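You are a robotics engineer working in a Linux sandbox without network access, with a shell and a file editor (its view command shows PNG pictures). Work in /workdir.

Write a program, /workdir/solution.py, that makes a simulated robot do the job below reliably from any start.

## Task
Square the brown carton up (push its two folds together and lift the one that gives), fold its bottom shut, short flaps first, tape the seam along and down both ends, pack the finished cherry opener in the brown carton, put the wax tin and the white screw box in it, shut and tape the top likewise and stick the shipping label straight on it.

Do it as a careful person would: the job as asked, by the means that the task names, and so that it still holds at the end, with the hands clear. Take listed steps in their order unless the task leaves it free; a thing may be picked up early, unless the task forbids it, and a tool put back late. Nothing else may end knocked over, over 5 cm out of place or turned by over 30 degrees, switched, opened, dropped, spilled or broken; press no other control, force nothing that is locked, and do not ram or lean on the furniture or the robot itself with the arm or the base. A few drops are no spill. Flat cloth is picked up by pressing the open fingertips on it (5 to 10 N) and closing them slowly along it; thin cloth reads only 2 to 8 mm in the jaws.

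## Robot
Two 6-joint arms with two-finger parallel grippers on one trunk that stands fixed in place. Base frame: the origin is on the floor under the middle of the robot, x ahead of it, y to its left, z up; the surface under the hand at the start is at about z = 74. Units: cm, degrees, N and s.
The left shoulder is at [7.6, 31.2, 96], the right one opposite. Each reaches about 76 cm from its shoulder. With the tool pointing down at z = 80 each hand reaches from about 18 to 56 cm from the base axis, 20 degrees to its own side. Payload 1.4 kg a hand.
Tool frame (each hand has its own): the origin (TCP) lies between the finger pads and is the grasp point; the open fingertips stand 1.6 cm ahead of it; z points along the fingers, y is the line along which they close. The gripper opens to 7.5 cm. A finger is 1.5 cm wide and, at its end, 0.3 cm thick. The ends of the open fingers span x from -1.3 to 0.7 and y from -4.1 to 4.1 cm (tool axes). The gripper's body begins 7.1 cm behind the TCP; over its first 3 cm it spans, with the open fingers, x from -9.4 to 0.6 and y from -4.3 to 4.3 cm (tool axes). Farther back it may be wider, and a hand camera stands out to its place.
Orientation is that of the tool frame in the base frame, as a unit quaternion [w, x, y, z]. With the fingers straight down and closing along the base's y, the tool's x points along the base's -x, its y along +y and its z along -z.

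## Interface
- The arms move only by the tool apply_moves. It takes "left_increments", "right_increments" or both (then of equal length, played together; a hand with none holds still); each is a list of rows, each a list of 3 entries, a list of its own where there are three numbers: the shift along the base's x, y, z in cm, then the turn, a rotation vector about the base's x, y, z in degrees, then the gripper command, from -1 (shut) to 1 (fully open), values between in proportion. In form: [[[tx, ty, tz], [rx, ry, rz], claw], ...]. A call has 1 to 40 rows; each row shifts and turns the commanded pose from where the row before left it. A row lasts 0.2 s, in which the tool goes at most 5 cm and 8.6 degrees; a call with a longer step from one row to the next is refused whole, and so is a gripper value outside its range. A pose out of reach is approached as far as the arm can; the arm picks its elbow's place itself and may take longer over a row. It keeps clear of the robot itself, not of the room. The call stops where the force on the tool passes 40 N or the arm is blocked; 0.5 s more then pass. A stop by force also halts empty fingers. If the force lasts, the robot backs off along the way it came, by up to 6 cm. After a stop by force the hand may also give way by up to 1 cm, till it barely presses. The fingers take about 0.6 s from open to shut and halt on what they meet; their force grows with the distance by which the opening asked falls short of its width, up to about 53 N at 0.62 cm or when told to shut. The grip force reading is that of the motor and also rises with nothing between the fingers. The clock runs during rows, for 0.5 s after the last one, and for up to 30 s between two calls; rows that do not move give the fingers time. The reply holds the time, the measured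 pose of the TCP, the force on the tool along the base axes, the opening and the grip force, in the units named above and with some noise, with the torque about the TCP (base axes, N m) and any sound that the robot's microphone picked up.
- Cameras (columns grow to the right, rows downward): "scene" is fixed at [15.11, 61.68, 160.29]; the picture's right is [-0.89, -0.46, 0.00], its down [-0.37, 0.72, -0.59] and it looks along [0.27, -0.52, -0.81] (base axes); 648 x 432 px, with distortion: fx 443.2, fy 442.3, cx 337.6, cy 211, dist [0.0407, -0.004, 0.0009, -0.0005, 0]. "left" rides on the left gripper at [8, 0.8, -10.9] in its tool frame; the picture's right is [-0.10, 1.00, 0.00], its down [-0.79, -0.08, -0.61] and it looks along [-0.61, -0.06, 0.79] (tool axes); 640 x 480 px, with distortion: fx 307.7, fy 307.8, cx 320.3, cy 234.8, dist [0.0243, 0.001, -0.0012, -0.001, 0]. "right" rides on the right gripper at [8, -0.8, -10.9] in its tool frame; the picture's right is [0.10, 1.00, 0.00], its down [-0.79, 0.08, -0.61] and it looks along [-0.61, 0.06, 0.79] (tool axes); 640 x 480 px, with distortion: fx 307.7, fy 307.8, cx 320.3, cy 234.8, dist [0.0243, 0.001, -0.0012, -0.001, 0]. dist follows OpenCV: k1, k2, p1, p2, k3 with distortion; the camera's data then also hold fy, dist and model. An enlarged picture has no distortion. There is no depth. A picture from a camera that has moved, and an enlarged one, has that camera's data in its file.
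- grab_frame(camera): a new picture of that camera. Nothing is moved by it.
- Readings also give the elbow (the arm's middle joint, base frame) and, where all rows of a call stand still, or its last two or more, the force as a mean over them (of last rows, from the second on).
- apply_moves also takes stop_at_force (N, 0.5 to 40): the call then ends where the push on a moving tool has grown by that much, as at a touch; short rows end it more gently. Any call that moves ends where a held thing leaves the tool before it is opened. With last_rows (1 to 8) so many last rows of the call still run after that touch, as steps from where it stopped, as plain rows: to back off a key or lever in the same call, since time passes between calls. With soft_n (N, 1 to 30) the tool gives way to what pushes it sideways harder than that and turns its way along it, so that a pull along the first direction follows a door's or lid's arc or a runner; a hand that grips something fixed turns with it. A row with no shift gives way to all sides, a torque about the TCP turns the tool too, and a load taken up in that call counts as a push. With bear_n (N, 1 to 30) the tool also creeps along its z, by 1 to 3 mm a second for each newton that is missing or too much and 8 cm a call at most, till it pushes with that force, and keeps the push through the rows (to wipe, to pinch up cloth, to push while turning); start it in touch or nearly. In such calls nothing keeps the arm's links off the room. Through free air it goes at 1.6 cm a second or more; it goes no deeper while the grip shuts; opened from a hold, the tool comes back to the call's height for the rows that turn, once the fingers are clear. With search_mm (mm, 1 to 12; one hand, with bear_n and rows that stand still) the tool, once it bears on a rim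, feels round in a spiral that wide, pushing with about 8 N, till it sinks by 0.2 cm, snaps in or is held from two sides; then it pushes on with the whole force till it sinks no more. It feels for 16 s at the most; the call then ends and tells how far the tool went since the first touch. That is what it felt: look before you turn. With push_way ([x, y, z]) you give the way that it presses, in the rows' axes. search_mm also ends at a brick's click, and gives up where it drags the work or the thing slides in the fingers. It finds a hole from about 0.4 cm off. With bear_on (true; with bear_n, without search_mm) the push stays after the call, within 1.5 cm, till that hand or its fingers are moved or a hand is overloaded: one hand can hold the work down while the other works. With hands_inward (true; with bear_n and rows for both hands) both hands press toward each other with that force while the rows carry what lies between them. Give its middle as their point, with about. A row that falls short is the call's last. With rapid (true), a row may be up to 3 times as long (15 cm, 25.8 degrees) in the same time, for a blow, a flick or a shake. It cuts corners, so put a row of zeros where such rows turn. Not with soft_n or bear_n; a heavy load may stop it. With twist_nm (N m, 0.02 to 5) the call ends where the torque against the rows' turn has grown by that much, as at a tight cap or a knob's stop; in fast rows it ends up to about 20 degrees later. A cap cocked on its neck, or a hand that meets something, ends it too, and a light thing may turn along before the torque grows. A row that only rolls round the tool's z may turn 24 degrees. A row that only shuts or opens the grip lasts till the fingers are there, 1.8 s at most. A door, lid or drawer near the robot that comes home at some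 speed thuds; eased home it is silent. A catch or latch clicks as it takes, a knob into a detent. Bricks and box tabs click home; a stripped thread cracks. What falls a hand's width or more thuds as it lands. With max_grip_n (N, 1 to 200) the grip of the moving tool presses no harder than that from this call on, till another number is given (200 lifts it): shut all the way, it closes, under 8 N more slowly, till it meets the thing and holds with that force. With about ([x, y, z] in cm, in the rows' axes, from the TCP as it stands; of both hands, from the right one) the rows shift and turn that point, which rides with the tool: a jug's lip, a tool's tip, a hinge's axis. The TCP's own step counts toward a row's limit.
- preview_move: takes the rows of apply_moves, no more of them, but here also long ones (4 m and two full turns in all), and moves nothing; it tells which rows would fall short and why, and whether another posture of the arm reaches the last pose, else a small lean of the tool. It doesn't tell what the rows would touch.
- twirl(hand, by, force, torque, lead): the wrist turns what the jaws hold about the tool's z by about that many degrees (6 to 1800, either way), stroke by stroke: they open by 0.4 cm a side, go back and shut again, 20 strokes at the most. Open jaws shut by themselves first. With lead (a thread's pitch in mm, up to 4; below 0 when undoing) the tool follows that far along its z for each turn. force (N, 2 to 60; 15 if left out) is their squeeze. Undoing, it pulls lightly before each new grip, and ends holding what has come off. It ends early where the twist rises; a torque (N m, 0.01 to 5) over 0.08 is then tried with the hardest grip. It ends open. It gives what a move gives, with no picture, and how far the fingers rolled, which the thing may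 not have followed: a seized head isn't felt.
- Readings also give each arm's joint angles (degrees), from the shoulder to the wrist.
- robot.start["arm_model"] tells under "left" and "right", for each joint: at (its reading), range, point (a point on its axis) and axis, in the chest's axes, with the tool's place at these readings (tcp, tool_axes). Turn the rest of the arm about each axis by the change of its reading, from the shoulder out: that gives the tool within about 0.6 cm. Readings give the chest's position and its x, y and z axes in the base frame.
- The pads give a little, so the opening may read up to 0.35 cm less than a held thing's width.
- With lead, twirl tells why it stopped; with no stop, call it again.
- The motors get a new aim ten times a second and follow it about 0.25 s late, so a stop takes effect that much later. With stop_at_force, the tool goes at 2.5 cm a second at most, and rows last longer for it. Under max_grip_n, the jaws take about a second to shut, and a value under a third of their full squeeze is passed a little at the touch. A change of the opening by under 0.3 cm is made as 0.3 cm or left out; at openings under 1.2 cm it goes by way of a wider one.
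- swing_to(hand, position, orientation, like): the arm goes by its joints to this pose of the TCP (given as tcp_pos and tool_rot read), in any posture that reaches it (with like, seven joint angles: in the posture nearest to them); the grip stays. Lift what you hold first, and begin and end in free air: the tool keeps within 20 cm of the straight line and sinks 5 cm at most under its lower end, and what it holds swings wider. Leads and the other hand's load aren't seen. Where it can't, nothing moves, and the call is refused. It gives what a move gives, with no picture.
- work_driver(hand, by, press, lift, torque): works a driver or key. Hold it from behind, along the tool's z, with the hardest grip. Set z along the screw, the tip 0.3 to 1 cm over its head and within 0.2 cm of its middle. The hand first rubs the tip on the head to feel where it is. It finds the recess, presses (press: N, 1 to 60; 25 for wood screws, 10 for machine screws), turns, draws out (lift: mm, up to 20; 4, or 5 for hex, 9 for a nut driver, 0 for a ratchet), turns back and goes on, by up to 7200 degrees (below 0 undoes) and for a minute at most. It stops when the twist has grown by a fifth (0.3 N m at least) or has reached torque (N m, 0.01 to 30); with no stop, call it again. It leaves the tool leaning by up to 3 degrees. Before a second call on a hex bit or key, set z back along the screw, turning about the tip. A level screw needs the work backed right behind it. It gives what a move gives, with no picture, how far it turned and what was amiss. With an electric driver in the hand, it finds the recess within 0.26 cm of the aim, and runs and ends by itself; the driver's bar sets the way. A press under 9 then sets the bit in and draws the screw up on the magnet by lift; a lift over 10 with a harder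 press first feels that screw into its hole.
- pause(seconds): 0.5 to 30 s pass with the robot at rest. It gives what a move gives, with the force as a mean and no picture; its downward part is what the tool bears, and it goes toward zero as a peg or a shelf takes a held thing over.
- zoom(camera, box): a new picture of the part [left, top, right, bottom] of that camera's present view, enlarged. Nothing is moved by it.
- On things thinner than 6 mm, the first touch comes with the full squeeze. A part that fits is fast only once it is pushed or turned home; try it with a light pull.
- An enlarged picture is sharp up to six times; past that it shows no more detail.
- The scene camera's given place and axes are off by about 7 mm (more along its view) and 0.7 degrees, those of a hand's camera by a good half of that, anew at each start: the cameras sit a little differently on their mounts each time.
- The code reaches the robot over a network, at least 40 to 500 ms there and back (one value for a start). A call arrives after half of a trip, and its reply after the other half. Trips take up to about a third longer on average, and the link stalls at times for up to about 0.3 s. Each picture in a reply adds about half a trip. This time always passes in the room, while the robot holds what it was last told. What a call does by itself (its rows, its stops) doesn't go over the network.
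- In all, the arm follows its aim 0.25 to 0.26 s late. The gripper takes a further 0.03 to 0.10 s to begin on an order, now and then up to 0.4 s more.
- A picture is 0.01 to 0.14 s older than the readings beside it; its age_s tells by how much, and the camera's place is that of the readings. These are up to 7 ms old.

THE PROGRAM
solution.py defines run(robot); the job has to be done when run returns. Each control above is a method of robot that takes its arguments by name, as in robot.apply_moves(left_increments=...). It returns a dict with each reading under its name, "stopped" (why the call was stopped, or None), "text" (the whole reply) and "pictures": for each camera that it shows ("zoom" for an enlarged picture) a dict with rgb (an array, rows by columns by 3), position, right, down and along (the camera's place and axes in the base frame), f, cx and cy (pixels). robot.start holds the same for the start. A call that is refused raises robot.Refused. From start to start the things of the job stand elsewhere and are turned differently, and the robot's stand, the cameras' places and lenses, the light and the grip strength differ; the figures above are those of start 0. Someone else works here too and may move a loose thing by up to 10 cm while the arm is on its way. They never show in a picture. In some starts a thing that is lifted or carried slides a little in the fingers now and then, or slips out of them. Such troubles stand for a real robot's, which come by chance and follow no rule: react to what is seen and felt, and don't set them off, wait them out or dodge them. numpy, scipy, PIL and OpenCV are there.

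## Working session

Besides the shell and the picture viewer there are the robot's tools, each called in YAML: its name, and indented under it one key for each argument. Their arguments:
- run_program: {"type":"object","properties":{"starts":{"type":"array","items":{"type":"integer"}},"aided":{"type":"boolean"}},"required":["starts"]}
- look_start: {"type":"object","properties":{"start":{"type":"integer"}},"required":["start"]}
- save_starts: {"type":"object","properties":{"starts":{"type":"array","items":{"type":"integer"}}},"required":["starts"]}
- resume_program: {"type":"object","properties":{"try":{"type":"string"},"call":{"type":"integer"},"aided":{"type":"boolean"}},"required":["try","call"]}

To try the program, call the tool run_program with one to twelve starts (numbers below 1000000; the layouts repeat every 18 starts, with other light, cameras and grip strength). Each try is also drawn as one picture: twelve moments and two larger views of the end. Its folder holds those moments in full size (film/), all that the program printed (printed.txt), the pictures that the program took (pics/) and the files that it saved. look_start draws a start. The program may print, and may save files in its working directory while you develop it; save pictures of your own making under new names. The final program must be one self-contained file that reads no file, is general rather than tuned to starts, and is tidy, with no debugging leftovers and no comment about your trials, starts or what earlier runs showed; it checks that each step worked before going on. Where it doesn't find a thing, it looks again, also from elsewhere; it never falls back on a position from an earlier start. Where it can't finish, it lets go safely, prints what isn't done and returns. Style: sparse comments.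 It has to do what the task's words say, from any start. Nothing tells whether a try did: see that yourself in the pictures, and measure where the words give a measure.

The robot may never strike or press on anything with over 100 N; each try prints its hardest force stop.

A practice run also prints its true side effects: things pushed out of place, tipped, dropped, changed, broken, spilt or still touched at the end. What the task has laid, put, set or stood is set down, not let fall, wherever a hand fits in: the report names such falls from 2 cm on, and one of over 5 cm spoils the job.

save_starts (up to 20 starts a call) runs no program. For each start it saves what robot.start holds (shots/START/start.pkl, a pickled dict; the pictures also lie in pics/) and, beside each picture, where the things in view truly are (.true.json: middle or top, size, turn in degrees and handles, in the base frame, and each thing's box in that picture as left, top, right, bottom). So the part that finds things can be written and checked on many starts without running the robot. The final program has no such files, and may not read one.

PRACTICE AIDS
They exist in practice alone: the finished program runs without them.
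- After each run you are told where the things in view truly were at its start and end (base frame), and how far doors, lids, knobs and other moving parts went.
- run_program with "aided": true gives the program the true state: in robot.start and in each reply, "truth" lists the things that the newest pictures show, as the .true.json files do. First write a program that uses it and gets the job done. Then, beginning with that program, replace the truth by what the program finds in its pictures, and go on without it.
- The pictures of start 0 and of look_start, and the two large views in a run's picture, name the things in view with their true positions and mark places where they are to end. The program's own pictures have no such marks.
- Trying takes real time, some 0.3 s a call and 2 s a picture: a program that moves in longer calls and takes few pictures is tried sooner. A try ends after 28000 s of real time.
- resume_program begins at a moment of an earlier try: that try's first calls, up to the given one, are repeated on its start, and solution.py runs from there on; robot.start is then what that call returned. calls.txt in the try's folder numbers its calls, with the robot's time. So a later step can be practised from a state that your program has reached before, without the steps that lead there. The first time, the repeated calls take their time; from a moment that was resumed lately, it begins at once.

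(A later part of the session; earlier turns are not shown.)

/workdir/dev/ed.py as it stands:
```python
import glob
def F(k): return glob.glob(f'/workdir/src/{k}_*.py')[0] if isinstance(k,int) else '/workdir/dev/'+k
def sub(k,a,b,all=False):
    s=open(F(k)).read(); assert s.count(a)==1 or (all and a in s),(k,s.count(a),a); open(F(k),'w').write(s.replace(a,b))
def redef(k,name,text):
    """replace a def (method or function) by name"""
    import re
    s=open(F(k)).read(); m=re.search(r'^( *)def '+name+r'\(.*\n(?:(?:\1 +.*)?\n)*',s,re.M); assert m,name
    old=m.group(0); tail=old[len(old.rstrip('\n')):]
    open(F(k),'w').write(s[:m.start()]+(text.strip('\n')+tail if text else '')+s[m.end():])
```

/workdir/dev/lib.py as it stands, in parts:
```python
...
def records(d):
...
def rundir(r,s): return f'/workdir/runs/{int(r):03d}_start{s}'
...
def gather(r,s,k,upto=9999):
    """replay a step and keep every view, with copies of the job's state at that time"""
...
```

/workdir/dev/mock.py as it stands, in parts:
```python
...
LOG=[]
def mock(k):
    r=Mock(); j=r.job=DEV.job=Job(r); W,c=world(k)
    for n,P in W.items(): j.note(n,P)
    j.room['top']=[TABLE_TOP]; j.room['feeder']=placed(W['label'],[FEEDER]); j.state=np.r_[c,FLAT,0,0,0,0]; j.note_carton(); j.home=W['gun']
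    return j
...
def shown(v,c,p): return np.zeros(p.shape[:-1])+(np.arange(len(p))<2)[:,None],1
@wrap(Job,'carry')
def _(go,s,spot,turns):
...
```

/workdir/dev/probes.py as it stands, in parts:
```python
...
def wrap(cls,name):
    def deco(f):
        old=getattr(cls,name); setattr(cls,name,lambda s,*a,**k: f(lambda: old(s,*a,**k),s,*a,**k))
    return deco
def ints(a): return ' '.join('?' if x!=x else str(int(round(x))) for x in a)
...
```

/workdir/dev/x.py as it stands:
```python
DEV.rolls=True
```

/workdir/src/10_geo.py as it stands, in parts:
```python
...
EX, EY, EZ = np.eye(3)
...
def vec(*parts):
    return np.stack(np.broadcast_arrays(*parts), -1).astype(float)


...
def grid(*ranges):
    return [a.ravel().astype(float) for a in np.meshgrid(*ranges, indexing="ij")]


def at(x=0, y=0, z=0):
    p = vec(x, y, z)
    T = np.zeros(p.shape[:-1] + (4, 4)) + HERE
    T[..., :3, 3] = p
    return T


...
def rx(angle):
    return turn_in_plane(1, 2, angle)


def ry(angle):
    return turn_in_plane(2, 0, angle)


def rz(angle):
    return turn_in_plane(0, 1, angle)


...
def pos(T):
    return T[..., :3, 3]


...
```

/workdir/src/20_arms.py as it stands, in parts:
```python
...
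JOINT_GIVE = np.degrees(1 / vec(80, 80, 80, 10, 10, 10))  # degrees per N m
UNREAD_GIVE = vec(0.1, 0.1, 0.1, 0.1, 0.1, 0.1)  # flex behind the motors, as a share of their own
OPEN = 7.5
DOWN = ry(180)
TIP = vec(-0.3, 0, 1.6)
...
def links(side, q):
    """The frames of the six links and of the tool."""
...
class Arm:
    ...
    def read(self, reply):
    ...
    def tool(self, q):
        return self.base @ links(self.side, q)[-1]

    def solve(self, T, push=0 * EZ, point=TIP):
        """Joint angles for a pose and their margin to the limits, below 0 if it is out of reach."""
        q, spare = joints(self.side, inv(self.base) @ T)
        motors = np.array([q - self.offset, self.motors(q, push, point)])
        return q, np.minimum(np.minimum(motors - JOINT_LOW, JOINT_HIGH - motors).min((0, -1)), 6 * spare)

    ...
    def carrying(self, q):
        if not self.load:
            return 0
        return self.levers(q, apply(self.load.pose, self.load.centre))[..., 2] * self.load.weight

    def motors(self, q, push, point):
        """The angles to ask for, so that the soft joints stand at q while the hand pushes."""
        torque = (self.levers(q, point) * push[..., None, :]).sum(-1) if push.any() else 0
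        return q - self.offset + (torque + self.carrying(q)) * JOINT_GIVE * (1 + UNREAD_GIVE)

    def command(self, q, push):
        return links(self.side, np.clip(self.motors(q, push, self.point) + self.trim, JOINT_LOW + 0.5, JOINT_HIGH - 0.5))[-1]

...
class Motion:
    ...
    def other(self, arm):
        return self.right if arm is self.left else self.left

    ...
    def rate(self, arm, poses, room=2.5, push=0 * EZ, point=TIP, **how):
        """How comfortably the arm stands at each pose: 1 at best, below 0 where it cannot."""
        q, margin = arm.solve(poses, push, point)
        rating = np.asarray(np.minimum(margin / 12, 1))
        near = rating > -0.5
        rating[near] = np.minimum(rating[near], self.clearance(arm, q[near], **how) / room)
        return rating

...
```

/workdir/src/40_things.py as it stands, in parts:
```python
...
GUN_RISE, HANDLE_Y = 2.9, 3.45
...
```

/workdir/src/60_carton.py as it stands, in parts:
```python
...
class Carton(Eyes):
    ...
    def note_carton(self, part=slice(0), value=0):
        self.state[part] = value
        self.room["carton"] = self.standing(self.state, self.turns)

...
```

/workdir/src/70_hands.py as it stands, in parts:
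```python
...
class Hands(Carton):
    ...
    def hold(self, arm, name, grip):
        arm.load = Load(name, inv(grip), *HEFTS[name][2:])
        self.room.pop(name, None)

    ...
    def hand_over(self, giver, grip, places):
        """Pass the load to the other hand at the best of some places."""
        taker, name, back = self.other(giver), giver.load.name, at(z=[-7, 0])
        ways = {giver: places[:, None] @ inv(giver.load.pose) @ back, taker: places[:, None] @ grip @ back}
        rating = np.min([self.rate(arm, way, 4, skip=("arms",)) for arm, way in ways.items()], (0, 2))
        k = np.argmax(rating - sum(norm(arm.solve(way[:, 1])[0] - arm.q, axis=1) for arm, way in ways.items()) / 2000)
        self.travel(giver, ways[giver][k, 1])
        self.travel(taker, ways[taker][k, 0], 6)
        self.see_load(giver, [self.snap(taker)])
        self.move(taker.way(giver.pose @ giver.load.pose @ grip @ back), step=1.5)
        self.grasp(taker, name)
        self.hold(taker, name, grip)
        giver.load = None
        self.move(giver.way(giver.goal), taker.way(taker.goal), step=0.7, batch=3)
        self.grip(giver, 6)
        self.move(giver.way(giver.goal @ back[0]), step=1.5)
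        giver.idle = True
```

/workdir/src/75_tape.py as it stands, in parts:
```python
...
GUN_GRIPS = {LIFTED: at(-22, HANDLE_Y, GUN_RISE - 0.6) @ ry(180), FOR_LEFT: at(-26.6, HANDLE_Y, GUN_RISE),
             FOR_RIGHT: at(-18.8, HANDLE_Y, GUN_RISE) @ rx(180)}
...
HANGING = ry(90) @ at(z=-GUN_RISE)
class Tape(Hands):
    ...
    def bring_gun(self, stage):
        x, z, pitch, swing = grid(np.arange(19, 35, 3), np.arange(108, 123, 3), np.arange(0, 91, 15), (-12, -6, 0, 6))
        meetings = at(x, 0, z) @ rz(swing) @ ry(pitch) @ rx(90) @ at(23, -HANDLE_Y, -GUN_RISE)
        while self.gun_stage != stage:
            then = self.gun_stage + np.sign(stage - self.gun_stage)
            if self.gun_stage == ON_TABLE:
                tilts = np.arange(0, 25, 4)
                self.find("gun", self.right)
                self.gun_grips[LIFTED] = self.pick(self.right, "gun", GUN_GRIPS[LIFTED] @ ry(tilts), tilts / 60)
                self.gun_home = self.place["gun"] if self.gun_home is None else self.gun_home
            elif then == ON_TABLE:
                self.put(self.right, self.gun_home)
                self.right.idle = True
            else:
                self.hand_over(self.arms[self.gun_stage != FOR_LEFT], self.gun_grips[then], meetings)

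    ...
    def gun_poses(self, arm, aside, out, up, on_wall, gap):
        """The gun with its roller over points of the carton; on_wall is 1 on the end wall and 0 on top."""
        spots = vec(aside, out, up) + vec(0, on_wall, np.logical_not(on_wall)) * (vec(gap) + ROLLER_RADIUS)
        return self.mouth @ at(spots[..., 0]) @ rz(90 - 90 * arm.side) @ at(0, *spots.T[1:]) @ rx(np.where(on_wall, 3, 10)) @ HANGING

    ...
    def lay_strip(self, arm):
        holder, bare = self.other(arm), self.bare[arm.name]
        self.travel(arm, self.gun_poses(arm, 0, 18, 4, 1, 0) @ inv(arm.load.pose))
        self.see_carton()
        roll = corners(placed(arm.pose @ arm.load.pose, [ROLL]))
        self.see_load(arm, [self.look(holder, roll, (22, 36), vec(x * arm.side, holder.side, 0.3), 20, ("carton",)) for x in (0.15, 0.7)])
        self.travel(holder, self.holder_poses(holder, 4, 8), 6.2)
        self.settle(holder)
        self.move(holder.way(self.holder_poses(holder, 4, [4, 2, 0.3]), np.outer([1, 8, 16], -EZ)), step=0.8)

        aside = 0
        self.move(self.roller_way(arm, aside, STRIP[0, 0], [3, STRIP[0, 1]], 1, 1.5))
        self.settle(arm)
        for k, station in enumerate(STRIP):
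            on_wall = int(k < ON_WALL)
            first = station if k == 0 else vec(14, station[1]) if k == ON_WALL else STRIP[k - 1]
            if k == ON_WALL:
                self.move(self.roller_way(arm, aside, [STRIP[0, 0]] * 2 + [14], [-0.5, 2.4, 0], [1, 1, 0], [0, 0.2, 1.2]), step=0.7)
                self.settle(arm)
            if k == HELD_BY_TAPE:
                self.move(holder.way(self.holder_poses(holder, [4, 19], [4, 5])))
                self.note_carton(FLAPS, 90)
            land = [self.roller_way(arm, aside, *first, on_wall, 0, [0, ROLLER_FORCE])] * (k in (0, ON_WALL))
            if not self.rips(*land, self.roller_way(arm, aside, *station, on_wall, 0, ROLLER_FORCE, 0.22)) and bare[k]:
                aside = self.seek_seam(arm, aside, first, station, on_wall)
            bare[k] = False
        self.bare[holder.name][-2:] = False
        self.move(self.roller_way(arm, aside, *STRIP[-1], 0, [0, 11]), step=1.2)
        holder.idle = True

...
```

```bash
cd /workdir && cat > /tmp/t.py <<'E'
exec(open('/workdir/dev/lib.py').read())
np.set_printoptions(precision=1)
out=[]
for d in sorted(glob.glob('/workdir/runs/0[56]*')):
    try: R=records(d)
    except Exception: continue
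    prev=None
    for c,n,rep in R:
        if n!='apply_moves' or 'sent' not in rep: 
            if 'sent' in rep: prev=rep
            continue
        for i,h in enumerate(('left','right')):
            p=vec(*rep[h+'_tcp_pos']); e=norm(p-pos(rep['sent'][i])); b='blocked;' in (rep['stopped'] or '') and h in rep['stopped']
            if prev and (e>4.9 or b) and (b or not rep['stopped']):
                p0=vec(*prev[h+'_tcp_pos']); s0=p0 if prev['stopped'] else pos(prev['sent'][i])
                if norm(s0-pos(rep['sent'][i]))>.01: out.append(f"{d[14:17]}/{c} e{norm(p0-s0):.1f}>{e:.1f} c{norm(s0-pos(rep['sent'][i])):.1f} m{norm(p-p0):.1f}{' B' if b else ''}")
        prev=rep
print('; '.join(out[-60:]))
j,V=gather(68,14,5,261); load=j.right.load
@wrap(Job,'rips')
def _(go,s,*w): raise SystemExit
for c,n,rep in records(rundir(68,14)):
    if c in(222,226,269,271,279,287):
        g=[t for t in rep['truth'] if t['name']=='blue tape gun'][0]; d=vec(*g['centre'])-g['handles'][0]
        print(c,'tilt',np.degrees(np.arctan2(abs(d[1]),-d[2]))-10.3,g['yaw'],g['tilt'])
E
dev/py /tmp/t.py
```

```text
059/122 e0.3>7.8 c14.1 m6.3; 060/124 e3.3>7.1 c6.0 m2.2; 060/125 e7.1>6.9 c1.3 m1.3; 060/126 e6.9>5.3 c2.2 m2.8; 060/127 e5.3>5.0 c4.3 m1.8; 060/143 e1.6>6.1 c6.8 m2.8; 060/171 e3.3>6.6 c4.3 m1.7; 060/196 e3.4>6.0 c4.3 m2.4; 061/129 e4.5>5.6 c1.5 m0.4; 061/130 e5.6>6.8 c1.4 m0.1; 061/131 e6.8>7.6 c1.4 m0.6; 061/132 e7.6>6.7 c1.4 m2.3; 062/129 e3.5>8.0 c5.7 m1.0; 062/131 e8.0>8.5 c1.2 m0.7; 062/133 e8.5>8.5 c1.8 m1.2; 062/135 e8.5>9.1 c1.5 m0.1; 062/143 e0.0>6.2 c11.1 m10.6; 063/131 e4.6>7.0 c7.7 m5.3; 063/135 e4.6>6.5 c2.4 m1.4; 063/153 e1.4>5.4 c4.5 m0.4; 063/157 e2.6>5.3 c7.1 m2.5; 065/200 e0.1>7.2 c5.5 m1.7 B; 065/201 e0.0>5.9 c5.5 m0.4 B; 066/204 e0.1>5.9 c5.4 m0.5 B; 066/205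 e0.0>7.4 c5.4 m2.0 B; 067/202 e3.6>5.5 c1.8 m0.1; 067/214 e0.5>7.4 c14.3 m7.6; 067/217 e3.3>6.6 c5.2 m2.2; 067/220 e6.6>6.5 c2.3 m2.4; 067/222 e6.5>6.5 c2.2 m2.2; 067/264 e0.1>6.7 c14.3 m7.9; 067/267 e2.8>6.5 c5.2 m1.8; 067/270 e6.5>7.2 c1.1 m0.8; 067/272 e7.2>7.1 c2.0 m1.9; 067/274 e7.1>6.6 c1.8 m2.1; 067/276 e6.6>7.2 c1.1 m0.9; 067/278 e7.2>6.4 c1.7 m2.4; 068/203 e3.9>5.8 c1.9 m0.1; 068/215 e0.6>7.4 c14.1 m7.5; 068/220 e3.4>6.9 c5.4 m1.8; 068/223 e6.9>6.8 c2.1 m2.2; 068/225 e6.8>6.6 c2.1 m2.3; 068/264 e0.3>6.2 c14.1 m7.8; 068/267 e2.8>7.0 c5.7 m1.7; 068/270 e7.0>7.2 c2.1 m1.8; 068/272 e7.2>8.1 c1.2 m1.0; 068/274 e8.1>7.7 c2.0 m2.0; 068/276 e7.7>8.0 c3.0 m2.9; 068/278 e8.0>7.6 c4.0 m3.9; 068/280 e7.6>6.4 c1.6 m2.6; 068/282 e6.4>7.5 c1.2 m1.0; 068/284 e7.5>7.4 c2.0 m2.0; 068/286 e7.4>7.9 c3.0 m2.9; 068/316 e4.8>11.1 c2.7 m8.1 B; 068/317 e0.0>6.0 c5.5 m1.1 B; 068/320 e5.6>11.5 c6.4 m1.0 B; 068/321 e0.0>5.8 c5.5 m0.9 B; 068/324 e5.5>10.9 c6.5 m1.2 B; 068/325 e0.0>6.1 c5.5 m1.1 B; 068/328 e5.5>11.3 c6.3 m0.9 BTraceback (most recent call last):
  File "/tmp/t.py", line 19, in <module>
    j,V=gather(68,14,5,261); load=j.right.load
        ~~~~~~^^^^^^^^^^^^^
  File "<string>", line 73, in gather
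  File "/workdir/src/90_job.py", line 15, in work
    self.attempt(k, steps[k][1])
    ~~~~~~~~~~~~^^^^^^^^^^^^^^^^
  File "hooks.py", line 54, in attempt
  File "/workdir/src/90_job.py", line 23, in attempt
    return step()
  File "/workdir/src/75_tape.py", line 74, in tape_seam
    self.bring_gun(stage)
    ~~~~~~~~~~~~~~^^^^^^^
  File "/workdir/src/75_tape.py", line 44, in bring_gun
    self.hand_over(self.arms[self.gun_stage != FOR_LEFT], self.gun_grips[then], meetings)
    ~~~~~~~~~~~~~~^^^^^^^^^^^^^^^^^^^^^^^^^^^^^^^^^^^^^^^^^^^^^^^^^^^^^^^^^^^^^^^^^^^^^^^
  File "/workdir/src/70_hands.py", line 96, in hand_over
    self.see_load(giver, [self.snap(taker)])
                          ~~~~~~~~~^^^^^^^
  File "<string>", line 69, in snap
  File "/workdir/src/50_eyes.py", line 21, in snap
    view = View(self.robot.grab_frame(camera=arm.name)["pictures"][arm.name], arm.cast)
                ~~~~~~~~~~~~~~~~~~~~~~~~~~~~~~~~~~~~~~~~~~~~~~~~~~^^^^^^^^^^
KeyError: 'right'
```

```bash
cd /workdir && cat > /tmp/t.py <<'E'
exec(open('/workdir/dev/mock.py').read())
j=mock(9); j.turns=1; j.state=np.r_[37.,0,0,90,53,92,53,92]; j.note_carton(); rs=np.random.RandomState(0)
back=at(z=[-7,0]); L=GUN_GRIPS[2]
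def sag(a,P): q=a.solve(P)[0]; return norm(pos(links(a.side,a.motors(q,0*EZ,TIP))[-1]-P),axis=-1)
for nm,g in (('N',GUN_GRIPS[1]),('N12',GUN_GRIPS[1]@ry(12)),('R',GUN_GRIPS[3])):
  mu=vec(28,0,120,0,20,90); sd=vec(8,10,10,30,40,40)
  for it in range(4):
    X=mu+sd*rs.randn(20000,6); x,y,z,sw,p,ro=X.T
    M=at(x,y,z)@rz(sw)@ry(p)@rx(ro)@at(23,-HANDLE_Y,-GUN_RISE)
    j.hold(j.right,'gun',g); j.hold(j.left,'gun',L)
    r=np.min([j.rate(j.right,M[:,None]@g@back,4,skip=('arms',)),j.rate(j.left,M[:,None]@L@back,4,skip=('arms',))],(0,2))
    s=np.maximum(sag(j.left,M@L),sag(j.right,M@g)); k=np.argsort(s+9*np.maximum(.6-r,0))[:60]; mu=X[k].mean(0); sd=X[k].std(0)*1.3
  for i in k[[0,20,59]]: print(nm,ints(X[i]),round(r[i],2),round(s[i],2),'|',ints(j.left.solve(M[i]@L)[0]),'|',ints(j.right.solve(M[i]@g)[0]))
M=at(22,0,120)@rz(-6)@rx(90)@at(23,-HANDLE_Y,-GUN_RISE); print(sag(j.left,M@L))
E
dev/py /tmp/t.py
```

```text
N 17 6 113 24 11 90 0.61 2.2 | -103 -55 151 -6 37 79 | 46 0 128 -37 68 100
N 17 6 113 22 -1 94 0.84 2.27 | -102 -57 151 1 34 88 | 46 1 130 -51 66 98
N 18 6 120 22 19 79 0.61 2.3 | -100 -53 143 -13 35 78 | 45 -1 100 20 68 82
N12 14 5 133 13 5 81 0.64 2.25 | -108 -43 111 12 32 90 | 48 1 67 41 66 80
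N12 14 5 123 14 4 80 0.61 2.36 | -107 -55 141 -7 31 92 | 48 -6 98 20 67 76
N12 14 5 119 14 2 92 0.6 2.37 | -107 -55 137 10 31 87 | 48 -8 123 -31 67 98
R 30 2 116 6 150 86 0.67 1.45 | -21 -8 112 -8 -61 -54 | 30 -6 128 -41 67 68
R 31 -4 134 -3 143 92 0.67 1.54 | -28 20 42 25 -66 -56 | 22 -11 85 20 64 51
R 30 3 122 8 144 82 0.65 1.58 | -20 -10 95 18 -57 -44 | 32 -3 116 -41 69 71
5.744216165505901
```

```bash
cd /workdir && cat > /tmp/e.py <<'E'
import sys; sys.path.insert(0,'/workdir/dev')
from ed import *
sub(20,'''        rating = np.asarray(np.minimum(margin / 12, 1))
''','''        rating = np.asarray(np.minimum(margin / 12, np.minimum(MOST_SAG - arm.sag(q), 1)))
''')
sub(20,'''    def command(self, q, push):''','''    def sag(self, q):
        return norm(pos(self.tool(q + self.carrying(q) * JOINT_GIVE) - self.tool(q)), axis=-1) if self.load else 0

    def command(self, q, push):''')
sub(20,'OPEN = 7.5\n','MOST_SAG = 4.6  # a free hand that hangs farther below its command counts as blocked\nOPEN = 7.5\n')
sub(70,'''        rating = np.min([self.rate(arm, way, 4, skip=("arms",)) for arm, way in ways.items()], (0, 2))
''','''        self.hold(taker, name, grip)
        rating = np.min([self.rate(arm, way, 4, skip=("arms",)) for arm, way in ways.items()], (0, 2))
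        taker.load = None
''')
sub(75,'''        x, z, pitch, swing = grid(np.arange(19, 35, 3), np.arange(108, 123, 3), np.arange(0, 91, 15), (-12, -6, 0, 6))
        meetings = at(x, 0, z) @ rz(swing) @ ry(pitch) @ rx(90) @ at(23, -HANDLE_Y, -GUN_RISE)
''','''        x, y, z, swing, pitch = self.random.uniform((14, 0, 110, -8, -15), (30, 6, 124, 24, 95), (4000, 5)).T
        meetings = at(x, y, z) @ rz(swing) @ ry(pitch) @ rx(90) @ at(23, -HANDLE_Y, -GUN_RISE)
''')
sub(75,"np.where(on_wall, 3, 10)","np.where(on_wall, -4, 10)")
sub(75,"ROLLER_FORCE, 0.22","ROLLER_FORCE, 0.1")
sub('mock.py',"@wrap(Job,'carry')","""@wrap(Job,'hand_over')
def _(go,s,g,*a):
    go(); t=s.other(g); r=s.rate(t,t.goal[None],skip=('arms',))[0]
    if r<WARN or os.environ.get('HO'): LOG.append(f'ho{r:.1f} {ints(t.q)}')
@wrap(Job,'carry')""")
E
python3 /tmp/e.py; HO=1 FIRST=5 dev/py dev/t.py 1 9;  FIRST=5 dev/both dev/t.py | cut -d'|' -f1 | tr '\n' ';'; python3 dev/build.py x.py from=59:1:5
```

```text
1 shift>r-0.1(self@0) ho0.4 -85 -57 136 11 -2 104 ho1.0 54 -22 120 -8 56 -32 ho1.0 -37 -31 104 17 -53 5 ho1.0 48 -8 114 -12 68 83 35,2,0 | 406s cpu14
9 ho1.0 -87 -54 131 13 9 82 ho1.0 36 -15 113 -8 59 -16 ho1.0 -33 -26 104 12 -55 19 ho1.0 45 -8 108 -10 62 90 42,6,0 | 400s cpu13
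0 31,0,0 ;1 shift>r-0.1(self@0) 35,2,0 ;2 35,2,0 ;3 35,0,0 ;4 34,0,0 ;5 42,6,0 ;6 35,2,0 ;7 35,2,0 ;8 shift>r-0.1(self@0) 34,0,0 ;9 42,6,0 ;10 31,-2,0 ;11 35,2,0 ;12 35,2,0 ;13 32,0,0 ;14 35,2,0 ;15 42,6,0 ;16 35,2,0 ;17 35,2,0 ;resume 059_start1 call 133
1666 lines
```

```bash
cd /workdir && cat > /tmp/e.py <<'E'
import sys; sys.path.insert(0,'/workdir/dev')
from ed import *
sub(75,'''        return self.mouth @ at(spots[..., 0]) @ rz(90 - 90 * arm.side) @ at(0, *spots.T[1:]) @ rx(np.where(on_wall, -4, 10)) @ HANGING
''','''        tilt = np.where(on_wall, -4, 10 - 3 * np.asarray(gap))
        return self.mouth @ at(spots[..., 0]) @ rz(90 - 90 * arm.side) @ at(0, *spots.T[1:]) @ rx(tilt) @ HANGING
''')
E
python3 /tmp/e.py; FIRST=5 dev/both dev/t.py | cut -d'|' -f1 | tr '\n' ';'; python3 dev/build.py x.py from=59:1:5
```

```text
0 34,0,0 ;1 shift>r-0.1(self@0) 35,0,0 ;2 37,0,0 ;3 37,0,0 ;4 31,-2,0 ;5 39,4,5 ;6 35,-1,0 ;7 37,0,0 ;8 shift>r-0.1(self@0) 34,0,0 ;9 39,4,5 ;10 34,-2,0 ;11 37,0,0 ;12 37,0,0 ;13 31,-2,0 ;14 37,0,0 ;15 39,4,5 ;16 35,-1,0 ;17 37,0,0 ;resume 059_start1 call 133
1667 lines
```

resume_program:
  try: "059_start1"
  call: 133
  aided: true

```text
start 1: the program ran to its end; ended at 646 s after 196 calls; force stops 1, the hardest at 41 N; side effects: tape gun is still touched; picture: runs/069_start1/film.png
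truly, at the start (base frame, cm): brown carton middle [29.4, 4.8, 74.2], turned -83.0 degrees; finished cherry opener middle [27.2, 32.7, 76.0], turned -180.0 degrees; brown carton inside top [24.0, 4.1, 82.6], turned -83.0 degrees; wax tin middle [47.8, 42.0, 75.1], turned -175.0 degrees; white screw box middle [49.1, 34.0, 75.0], turned 23.0 degrees; shipping label middle [54.3, -34.8, 81.5], turned -85.0 degrees; brown carton back wall middle [31.4, -11.6, 75.1], turned to 178.0 degrees (shut 90.0, open 0.0); brown carton back bottom flap middle [21.2, -12.8, 75.1], turned to 0.0 degrees (shut 90.0, open 0.0); brown carton front bottom flap middle [19.2, 3.6, 74.2], turned to 0.0 degrees (shut 90.0, open 0.0); brown carton back top flap middle [41.5, -10.4, 75.1], turned to 0.0 degrees (shut 90.0, open 0.0); brown carton left wall middle [28.6, 11.5, 74.9], turned to 2.0 degrees (shut 90.0, open 0.0); brown carton front top flap middle [39.6, 6.0, 74.2], turned to 0.0 degrees (shut 90.0, open 0.0); brown carton left bottom flap middle [18.8, 10.3, 74.9], turned to 0.0 degrees (shut 90.0, open 0.0); brown carton left top flap middle [38.4, 12.7, 74.9], turned to 0.0 degrees (shut 90.0, open 0.0); leaflet middle [56.4, 8.3, 87.3], turned -89.0 degrees; blue tape gun middle [30.4, -37.6, 76.9], turned 10.0 degrees
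truly, at the end (base frame, cm): brown carton middle [27.9, 2.0, 88.4], turned -89.0 degrees; finished cherry opener middle [27.2, 32.7, 76.0], turned -180.0 degrees; white screw box middle [49.1, 34.0, 75.0], turned 23.0 degrees; blue tape gun middle [38.2, -37.2, 81.5], turned 24.0 degrees; brown carton right top flap middle [36.5, -13.2, 78.5], turned to -0.0 degrees (shut 90.0, open 0.0); brown carton back bottom flap middle [40.6, 1.8, 94.4], turned to 90.5 degrees (shut 90.0, open 0.0); brown carton left wall middle [36.2, 17.1, 88.4], turned to 88.7 degrees (shut 90.0, open 0.0); brown carton front top flap middle [27.9, 2.0, 78.1], turned to -0.2 degrees (shut 90.0, open 0.0)
truly, parts that move: brown carton back wall turns from 90 (shut) to 0 (open) degrees: 178 at the start, 46.1 to 178 on the way, 91.3 at the end; brown carton back bottom flap turns from 90 (shut) to 0 (open) degrees: 0 at the start, -1.5 to 90.5 on the way, 90.5 at the end; brown carton front bottom flap turns from 90 (shut) to 0 (open) degrees: 0 at the start, -1.5 to 90.6 on the way, 90.5 at the end; brown carton back top flap turns from 90 (shut) to 0 (open) degrees: 0 at the start, -0.3 to 4.3 on the way, 4.3 at the end; brown carton left wall turns from 90 (shut) to 0 (open) degrees: 2 at the start, 2 to 133.9 on the way, 88.7 at the end; brown carton front top flap turns from 90 (shut) to 0 (open) degrees: 0 at the start, -2.5 to 1.3 on the way, -0.2 at the end; brown carton left bottom flap turns from 90 (shut) to 0 (open) degrees: 0 at the start, 0 to 161 on the way, 96.7 at the end; brown carton left top flap turns from 90 (shut) to 0 (open) degrees: 0 at the start, 0 to 2.7 on the way, 1.1 at the end
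```

```bash
cd /workdir && dev/pr - . 70
```

```text
--- 069_start1
== 5 tape the bottom #133 t309 cpu0
#141 see k1 [32.7 -0.2 -8.8] 93 53 92 52 92 d [0. -0. -0.4] m0.88/3 | e [0.2 0.2 0.4] 92 53 97 53 96 tilt 90
#141 tape _________ _________
#150 see k1 [35.2 1.9 0.3] 90 52 92 52 92 d [0.2 -0.1 0.3] m0.89/1 | e [0. 0.2 0.3] 89 53 97 53 96 tilt 90
#152 locate gun 0.3,-0.3,0
#154 locate gun 0.0,-0.4,0
#154 !! the right hand has no room to work choose<pick<bring_gun<tape_seam
#166 see k1 [35.5 1.9 -0.2] 90 50 92 54 92 d [0.4 0.1 -0.6] m0.79/3 | e [0.4 0.3 -0.3] 89 53 97 53 96 tilt 90
#166 tape _________ _________
#168 locate gun -22.2,7.9,18
#168 !! the right hand has no room to work choose<pick<bring_gun<tape_seam
#179 see k1 [35.6 1.8 -0.1] 90 55 92 54 93 d [0. -0.1 0.2] m0.90/3 | e [0.4 0.2 -0.1] 89 53 97 53 96 tilt 90
#179 tape _________ _________
#181 locate gun 0.6,-0.1,1
#183 locate gun -0.1,-0.3,-0
#183 !! the right hand has no room to work choose<pick<bring_gun<tape_seam
#194 see k1 [35.5 1.8 -0.1] 90 52 92 53 93 d [-0.1 -0. -0. ] m0.87/3 | e [0.3 0.1 -0.1] 89 53 97 53 96 tilt 90
#194 tape _________ _________
#196 locate gun -22.2,3.8,38
#198 locate gun False
#200 locate gun 0.5,-0.2,0
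#202 locate gun 0.1,-0.1,0
#211 load r [0.6 0.3 1.2] [0. -3.3 0.4] m1.00 roller [0.3 5.7 25.4] e [0.7 -4.6 -0.1]
#221 see k1 [35.4 1.8 0. ] 89 53 92 53 93 d [-0.1 -0. 0.1] m0.85/1 | e [0.2 0.1 0. ] 89 53 97 53 96 tilt 90
#225 load l [-0.5 -0.1 -1.6] [0.1 7.7 0.7] m0.73 roller [-4.8 19. 4.8] e [-0. 0.4 0. ]
#233 True goal [-0. 16.6 -5.3] roller [0.4 16.6 -5.4] e [-0.4 -0.1 -0. ] 0 -5 0
#235 True goal [-0. 16.6 -3.1] roller [0.5 16.3 -3.4] e [-0.5 0.1 -0.2] -2 -5 2
#237 True goal [-0. 16.6 -0.9] roller [0.3 16.6 -1.2] e [-0.3 -0.2 -0.1] -1 -5 1
#242 True goal [-0. 11.6 1.4] roller [0.4 12.4 1.4] e [-0.2 -0.4 0.1] 0 -1 -5
#244 True goal [0. 8.9 1.4] roller [0.5 9.6 1.4] e [-0.2 -0.3 0.1] -1 -1 -4
#246 True goal [0. 6.2 1.4] roller [0.7 6.9 1.4] e [-0.4 -0.4 0. ] -1 -1 -5
#249 True goal [0. 3.5 1.4] roller [0.4 4.1 1.4] e [-0.2 -0.5 0.1] -1 0 -4
#251 True goal [0. 0.8 1.4] roller [0.5 1.4 1.4] e [-0.3 -0.4 0.1] -1 -1 -5
#253 True goal [0. -2. 1.4] roller [0.3 -1.5 1.4] e [-0.3 -0.5 0.1] 0 0 -4
#254 snap move<lay_strip<<lambda><_
#254 strip left RRRRRRRRR
#257 load l [1. -0.6 0. ] [0.2 -3.3 1.6] m0.92 roller [-15.9 4.7 4.6] e [0.9 -0.9 -0.2]
#266 see k1 [35.6 1.8 1. ] 89 90 90 90 90 d [0.2 -0. 1. ] m0.90/1 | e [0.6 0.1 1. ] 89 90 97 90 ? tilt 90
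#270 load r [-0.2 -0.5 -0. ] [0.2 -4.6 0.2] m0.65 roller [0.2 -19.3 4.7] e [0.7 -0.3 -0.4]
#277 True goal [0. -16.6 -5.3] roller [-0.8 -16.6 -5.4] e [0.4 -0.5 -0.5] 1 6 0
#279 True goal [0. -16.6 -3.1] roller [-0.8 -16.5 -3.5] e [0.4 -0.5 -0.5] 0 5 1
#281 True goal [0. -16.6 -0.9] roller [-0.8 -16.6 -1.2] e [0.4 -0.4 -0.6] 0 5 1
#286 True goal [0. -11.6 1.4] roller [-0.7 -12.1 1.3] e [0.6 0.1 -0.1] 1 1 -6
#288 True goal [0. -8.9 1.4] roller [-0.7 -9.7 1.4] e [0.6 0.2 -0.2] 0 1 -5
#290 True goal [-0. -6.2 1.4] roller [-0.5 -6.8 1.3] e [0.4 0.2 -0.1] 0 1 -5
#293 True goal [0. -3.5 1.4] roller [-0.5 -3.5 1.4] e [0.3 -0.1 -0.1] 0 0 -6
#295 True goal [0. -0.8 1.4] roller [-0.4 -0.7 1.4] e [0.3 0.1 -0. ] 0 0 -5
#297 True goal [0. 2. 1.4] roller [-0.3 2.2 1.4] e [0.3 0.1 0. ] 0 0 -6
#298 snap move<lay_strip<<lambda><_
#298 strip right RRRRRRRRR
#301 load r [0.1 0. -0. ] [0.2 -0.8 -0.6] m1.00 roller [-10.2 -0.6 6.1] e [0.6 0.2 -0.2]
#311 load l [-0.2 -0.3 -0.1] [-0. 0.1 0.8] m0.69 roller [0.7 3.7 22. ] e [0.4 0.5 -0.1]
#325 stopped in row 6 (right hand): the force on the tool passed its limit move<put<bring_gun<tape_seam
#325 !! stopped in row 6 (right hand): the force on the tool passed its limit at 41 N (the readings are from after the stop); the commanded pose is now the measured one move<put<bring_gun<tape_seam
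Stopped: stopped in row 6 (right hand): the force on the tool passed its limit at 41 N (the readings are from after the stop); the commanded pose is now the measured one. Not done: tape the bottom.
```

```bash
cd /workdir && wc -l src/* && cat x.py
```

```text
  137 src/10_geo.py
  346 src/20_arms.py
  177 src/30_vision.py
   89 src/40_things.py
  167 src/50_eyes.py
  306 src/60_carton.py
  106 src/70_hands.py
  137 src/75_tape.py
   48 src/90_job.py
 1513 totalcat: x.py: No such file or directory
```

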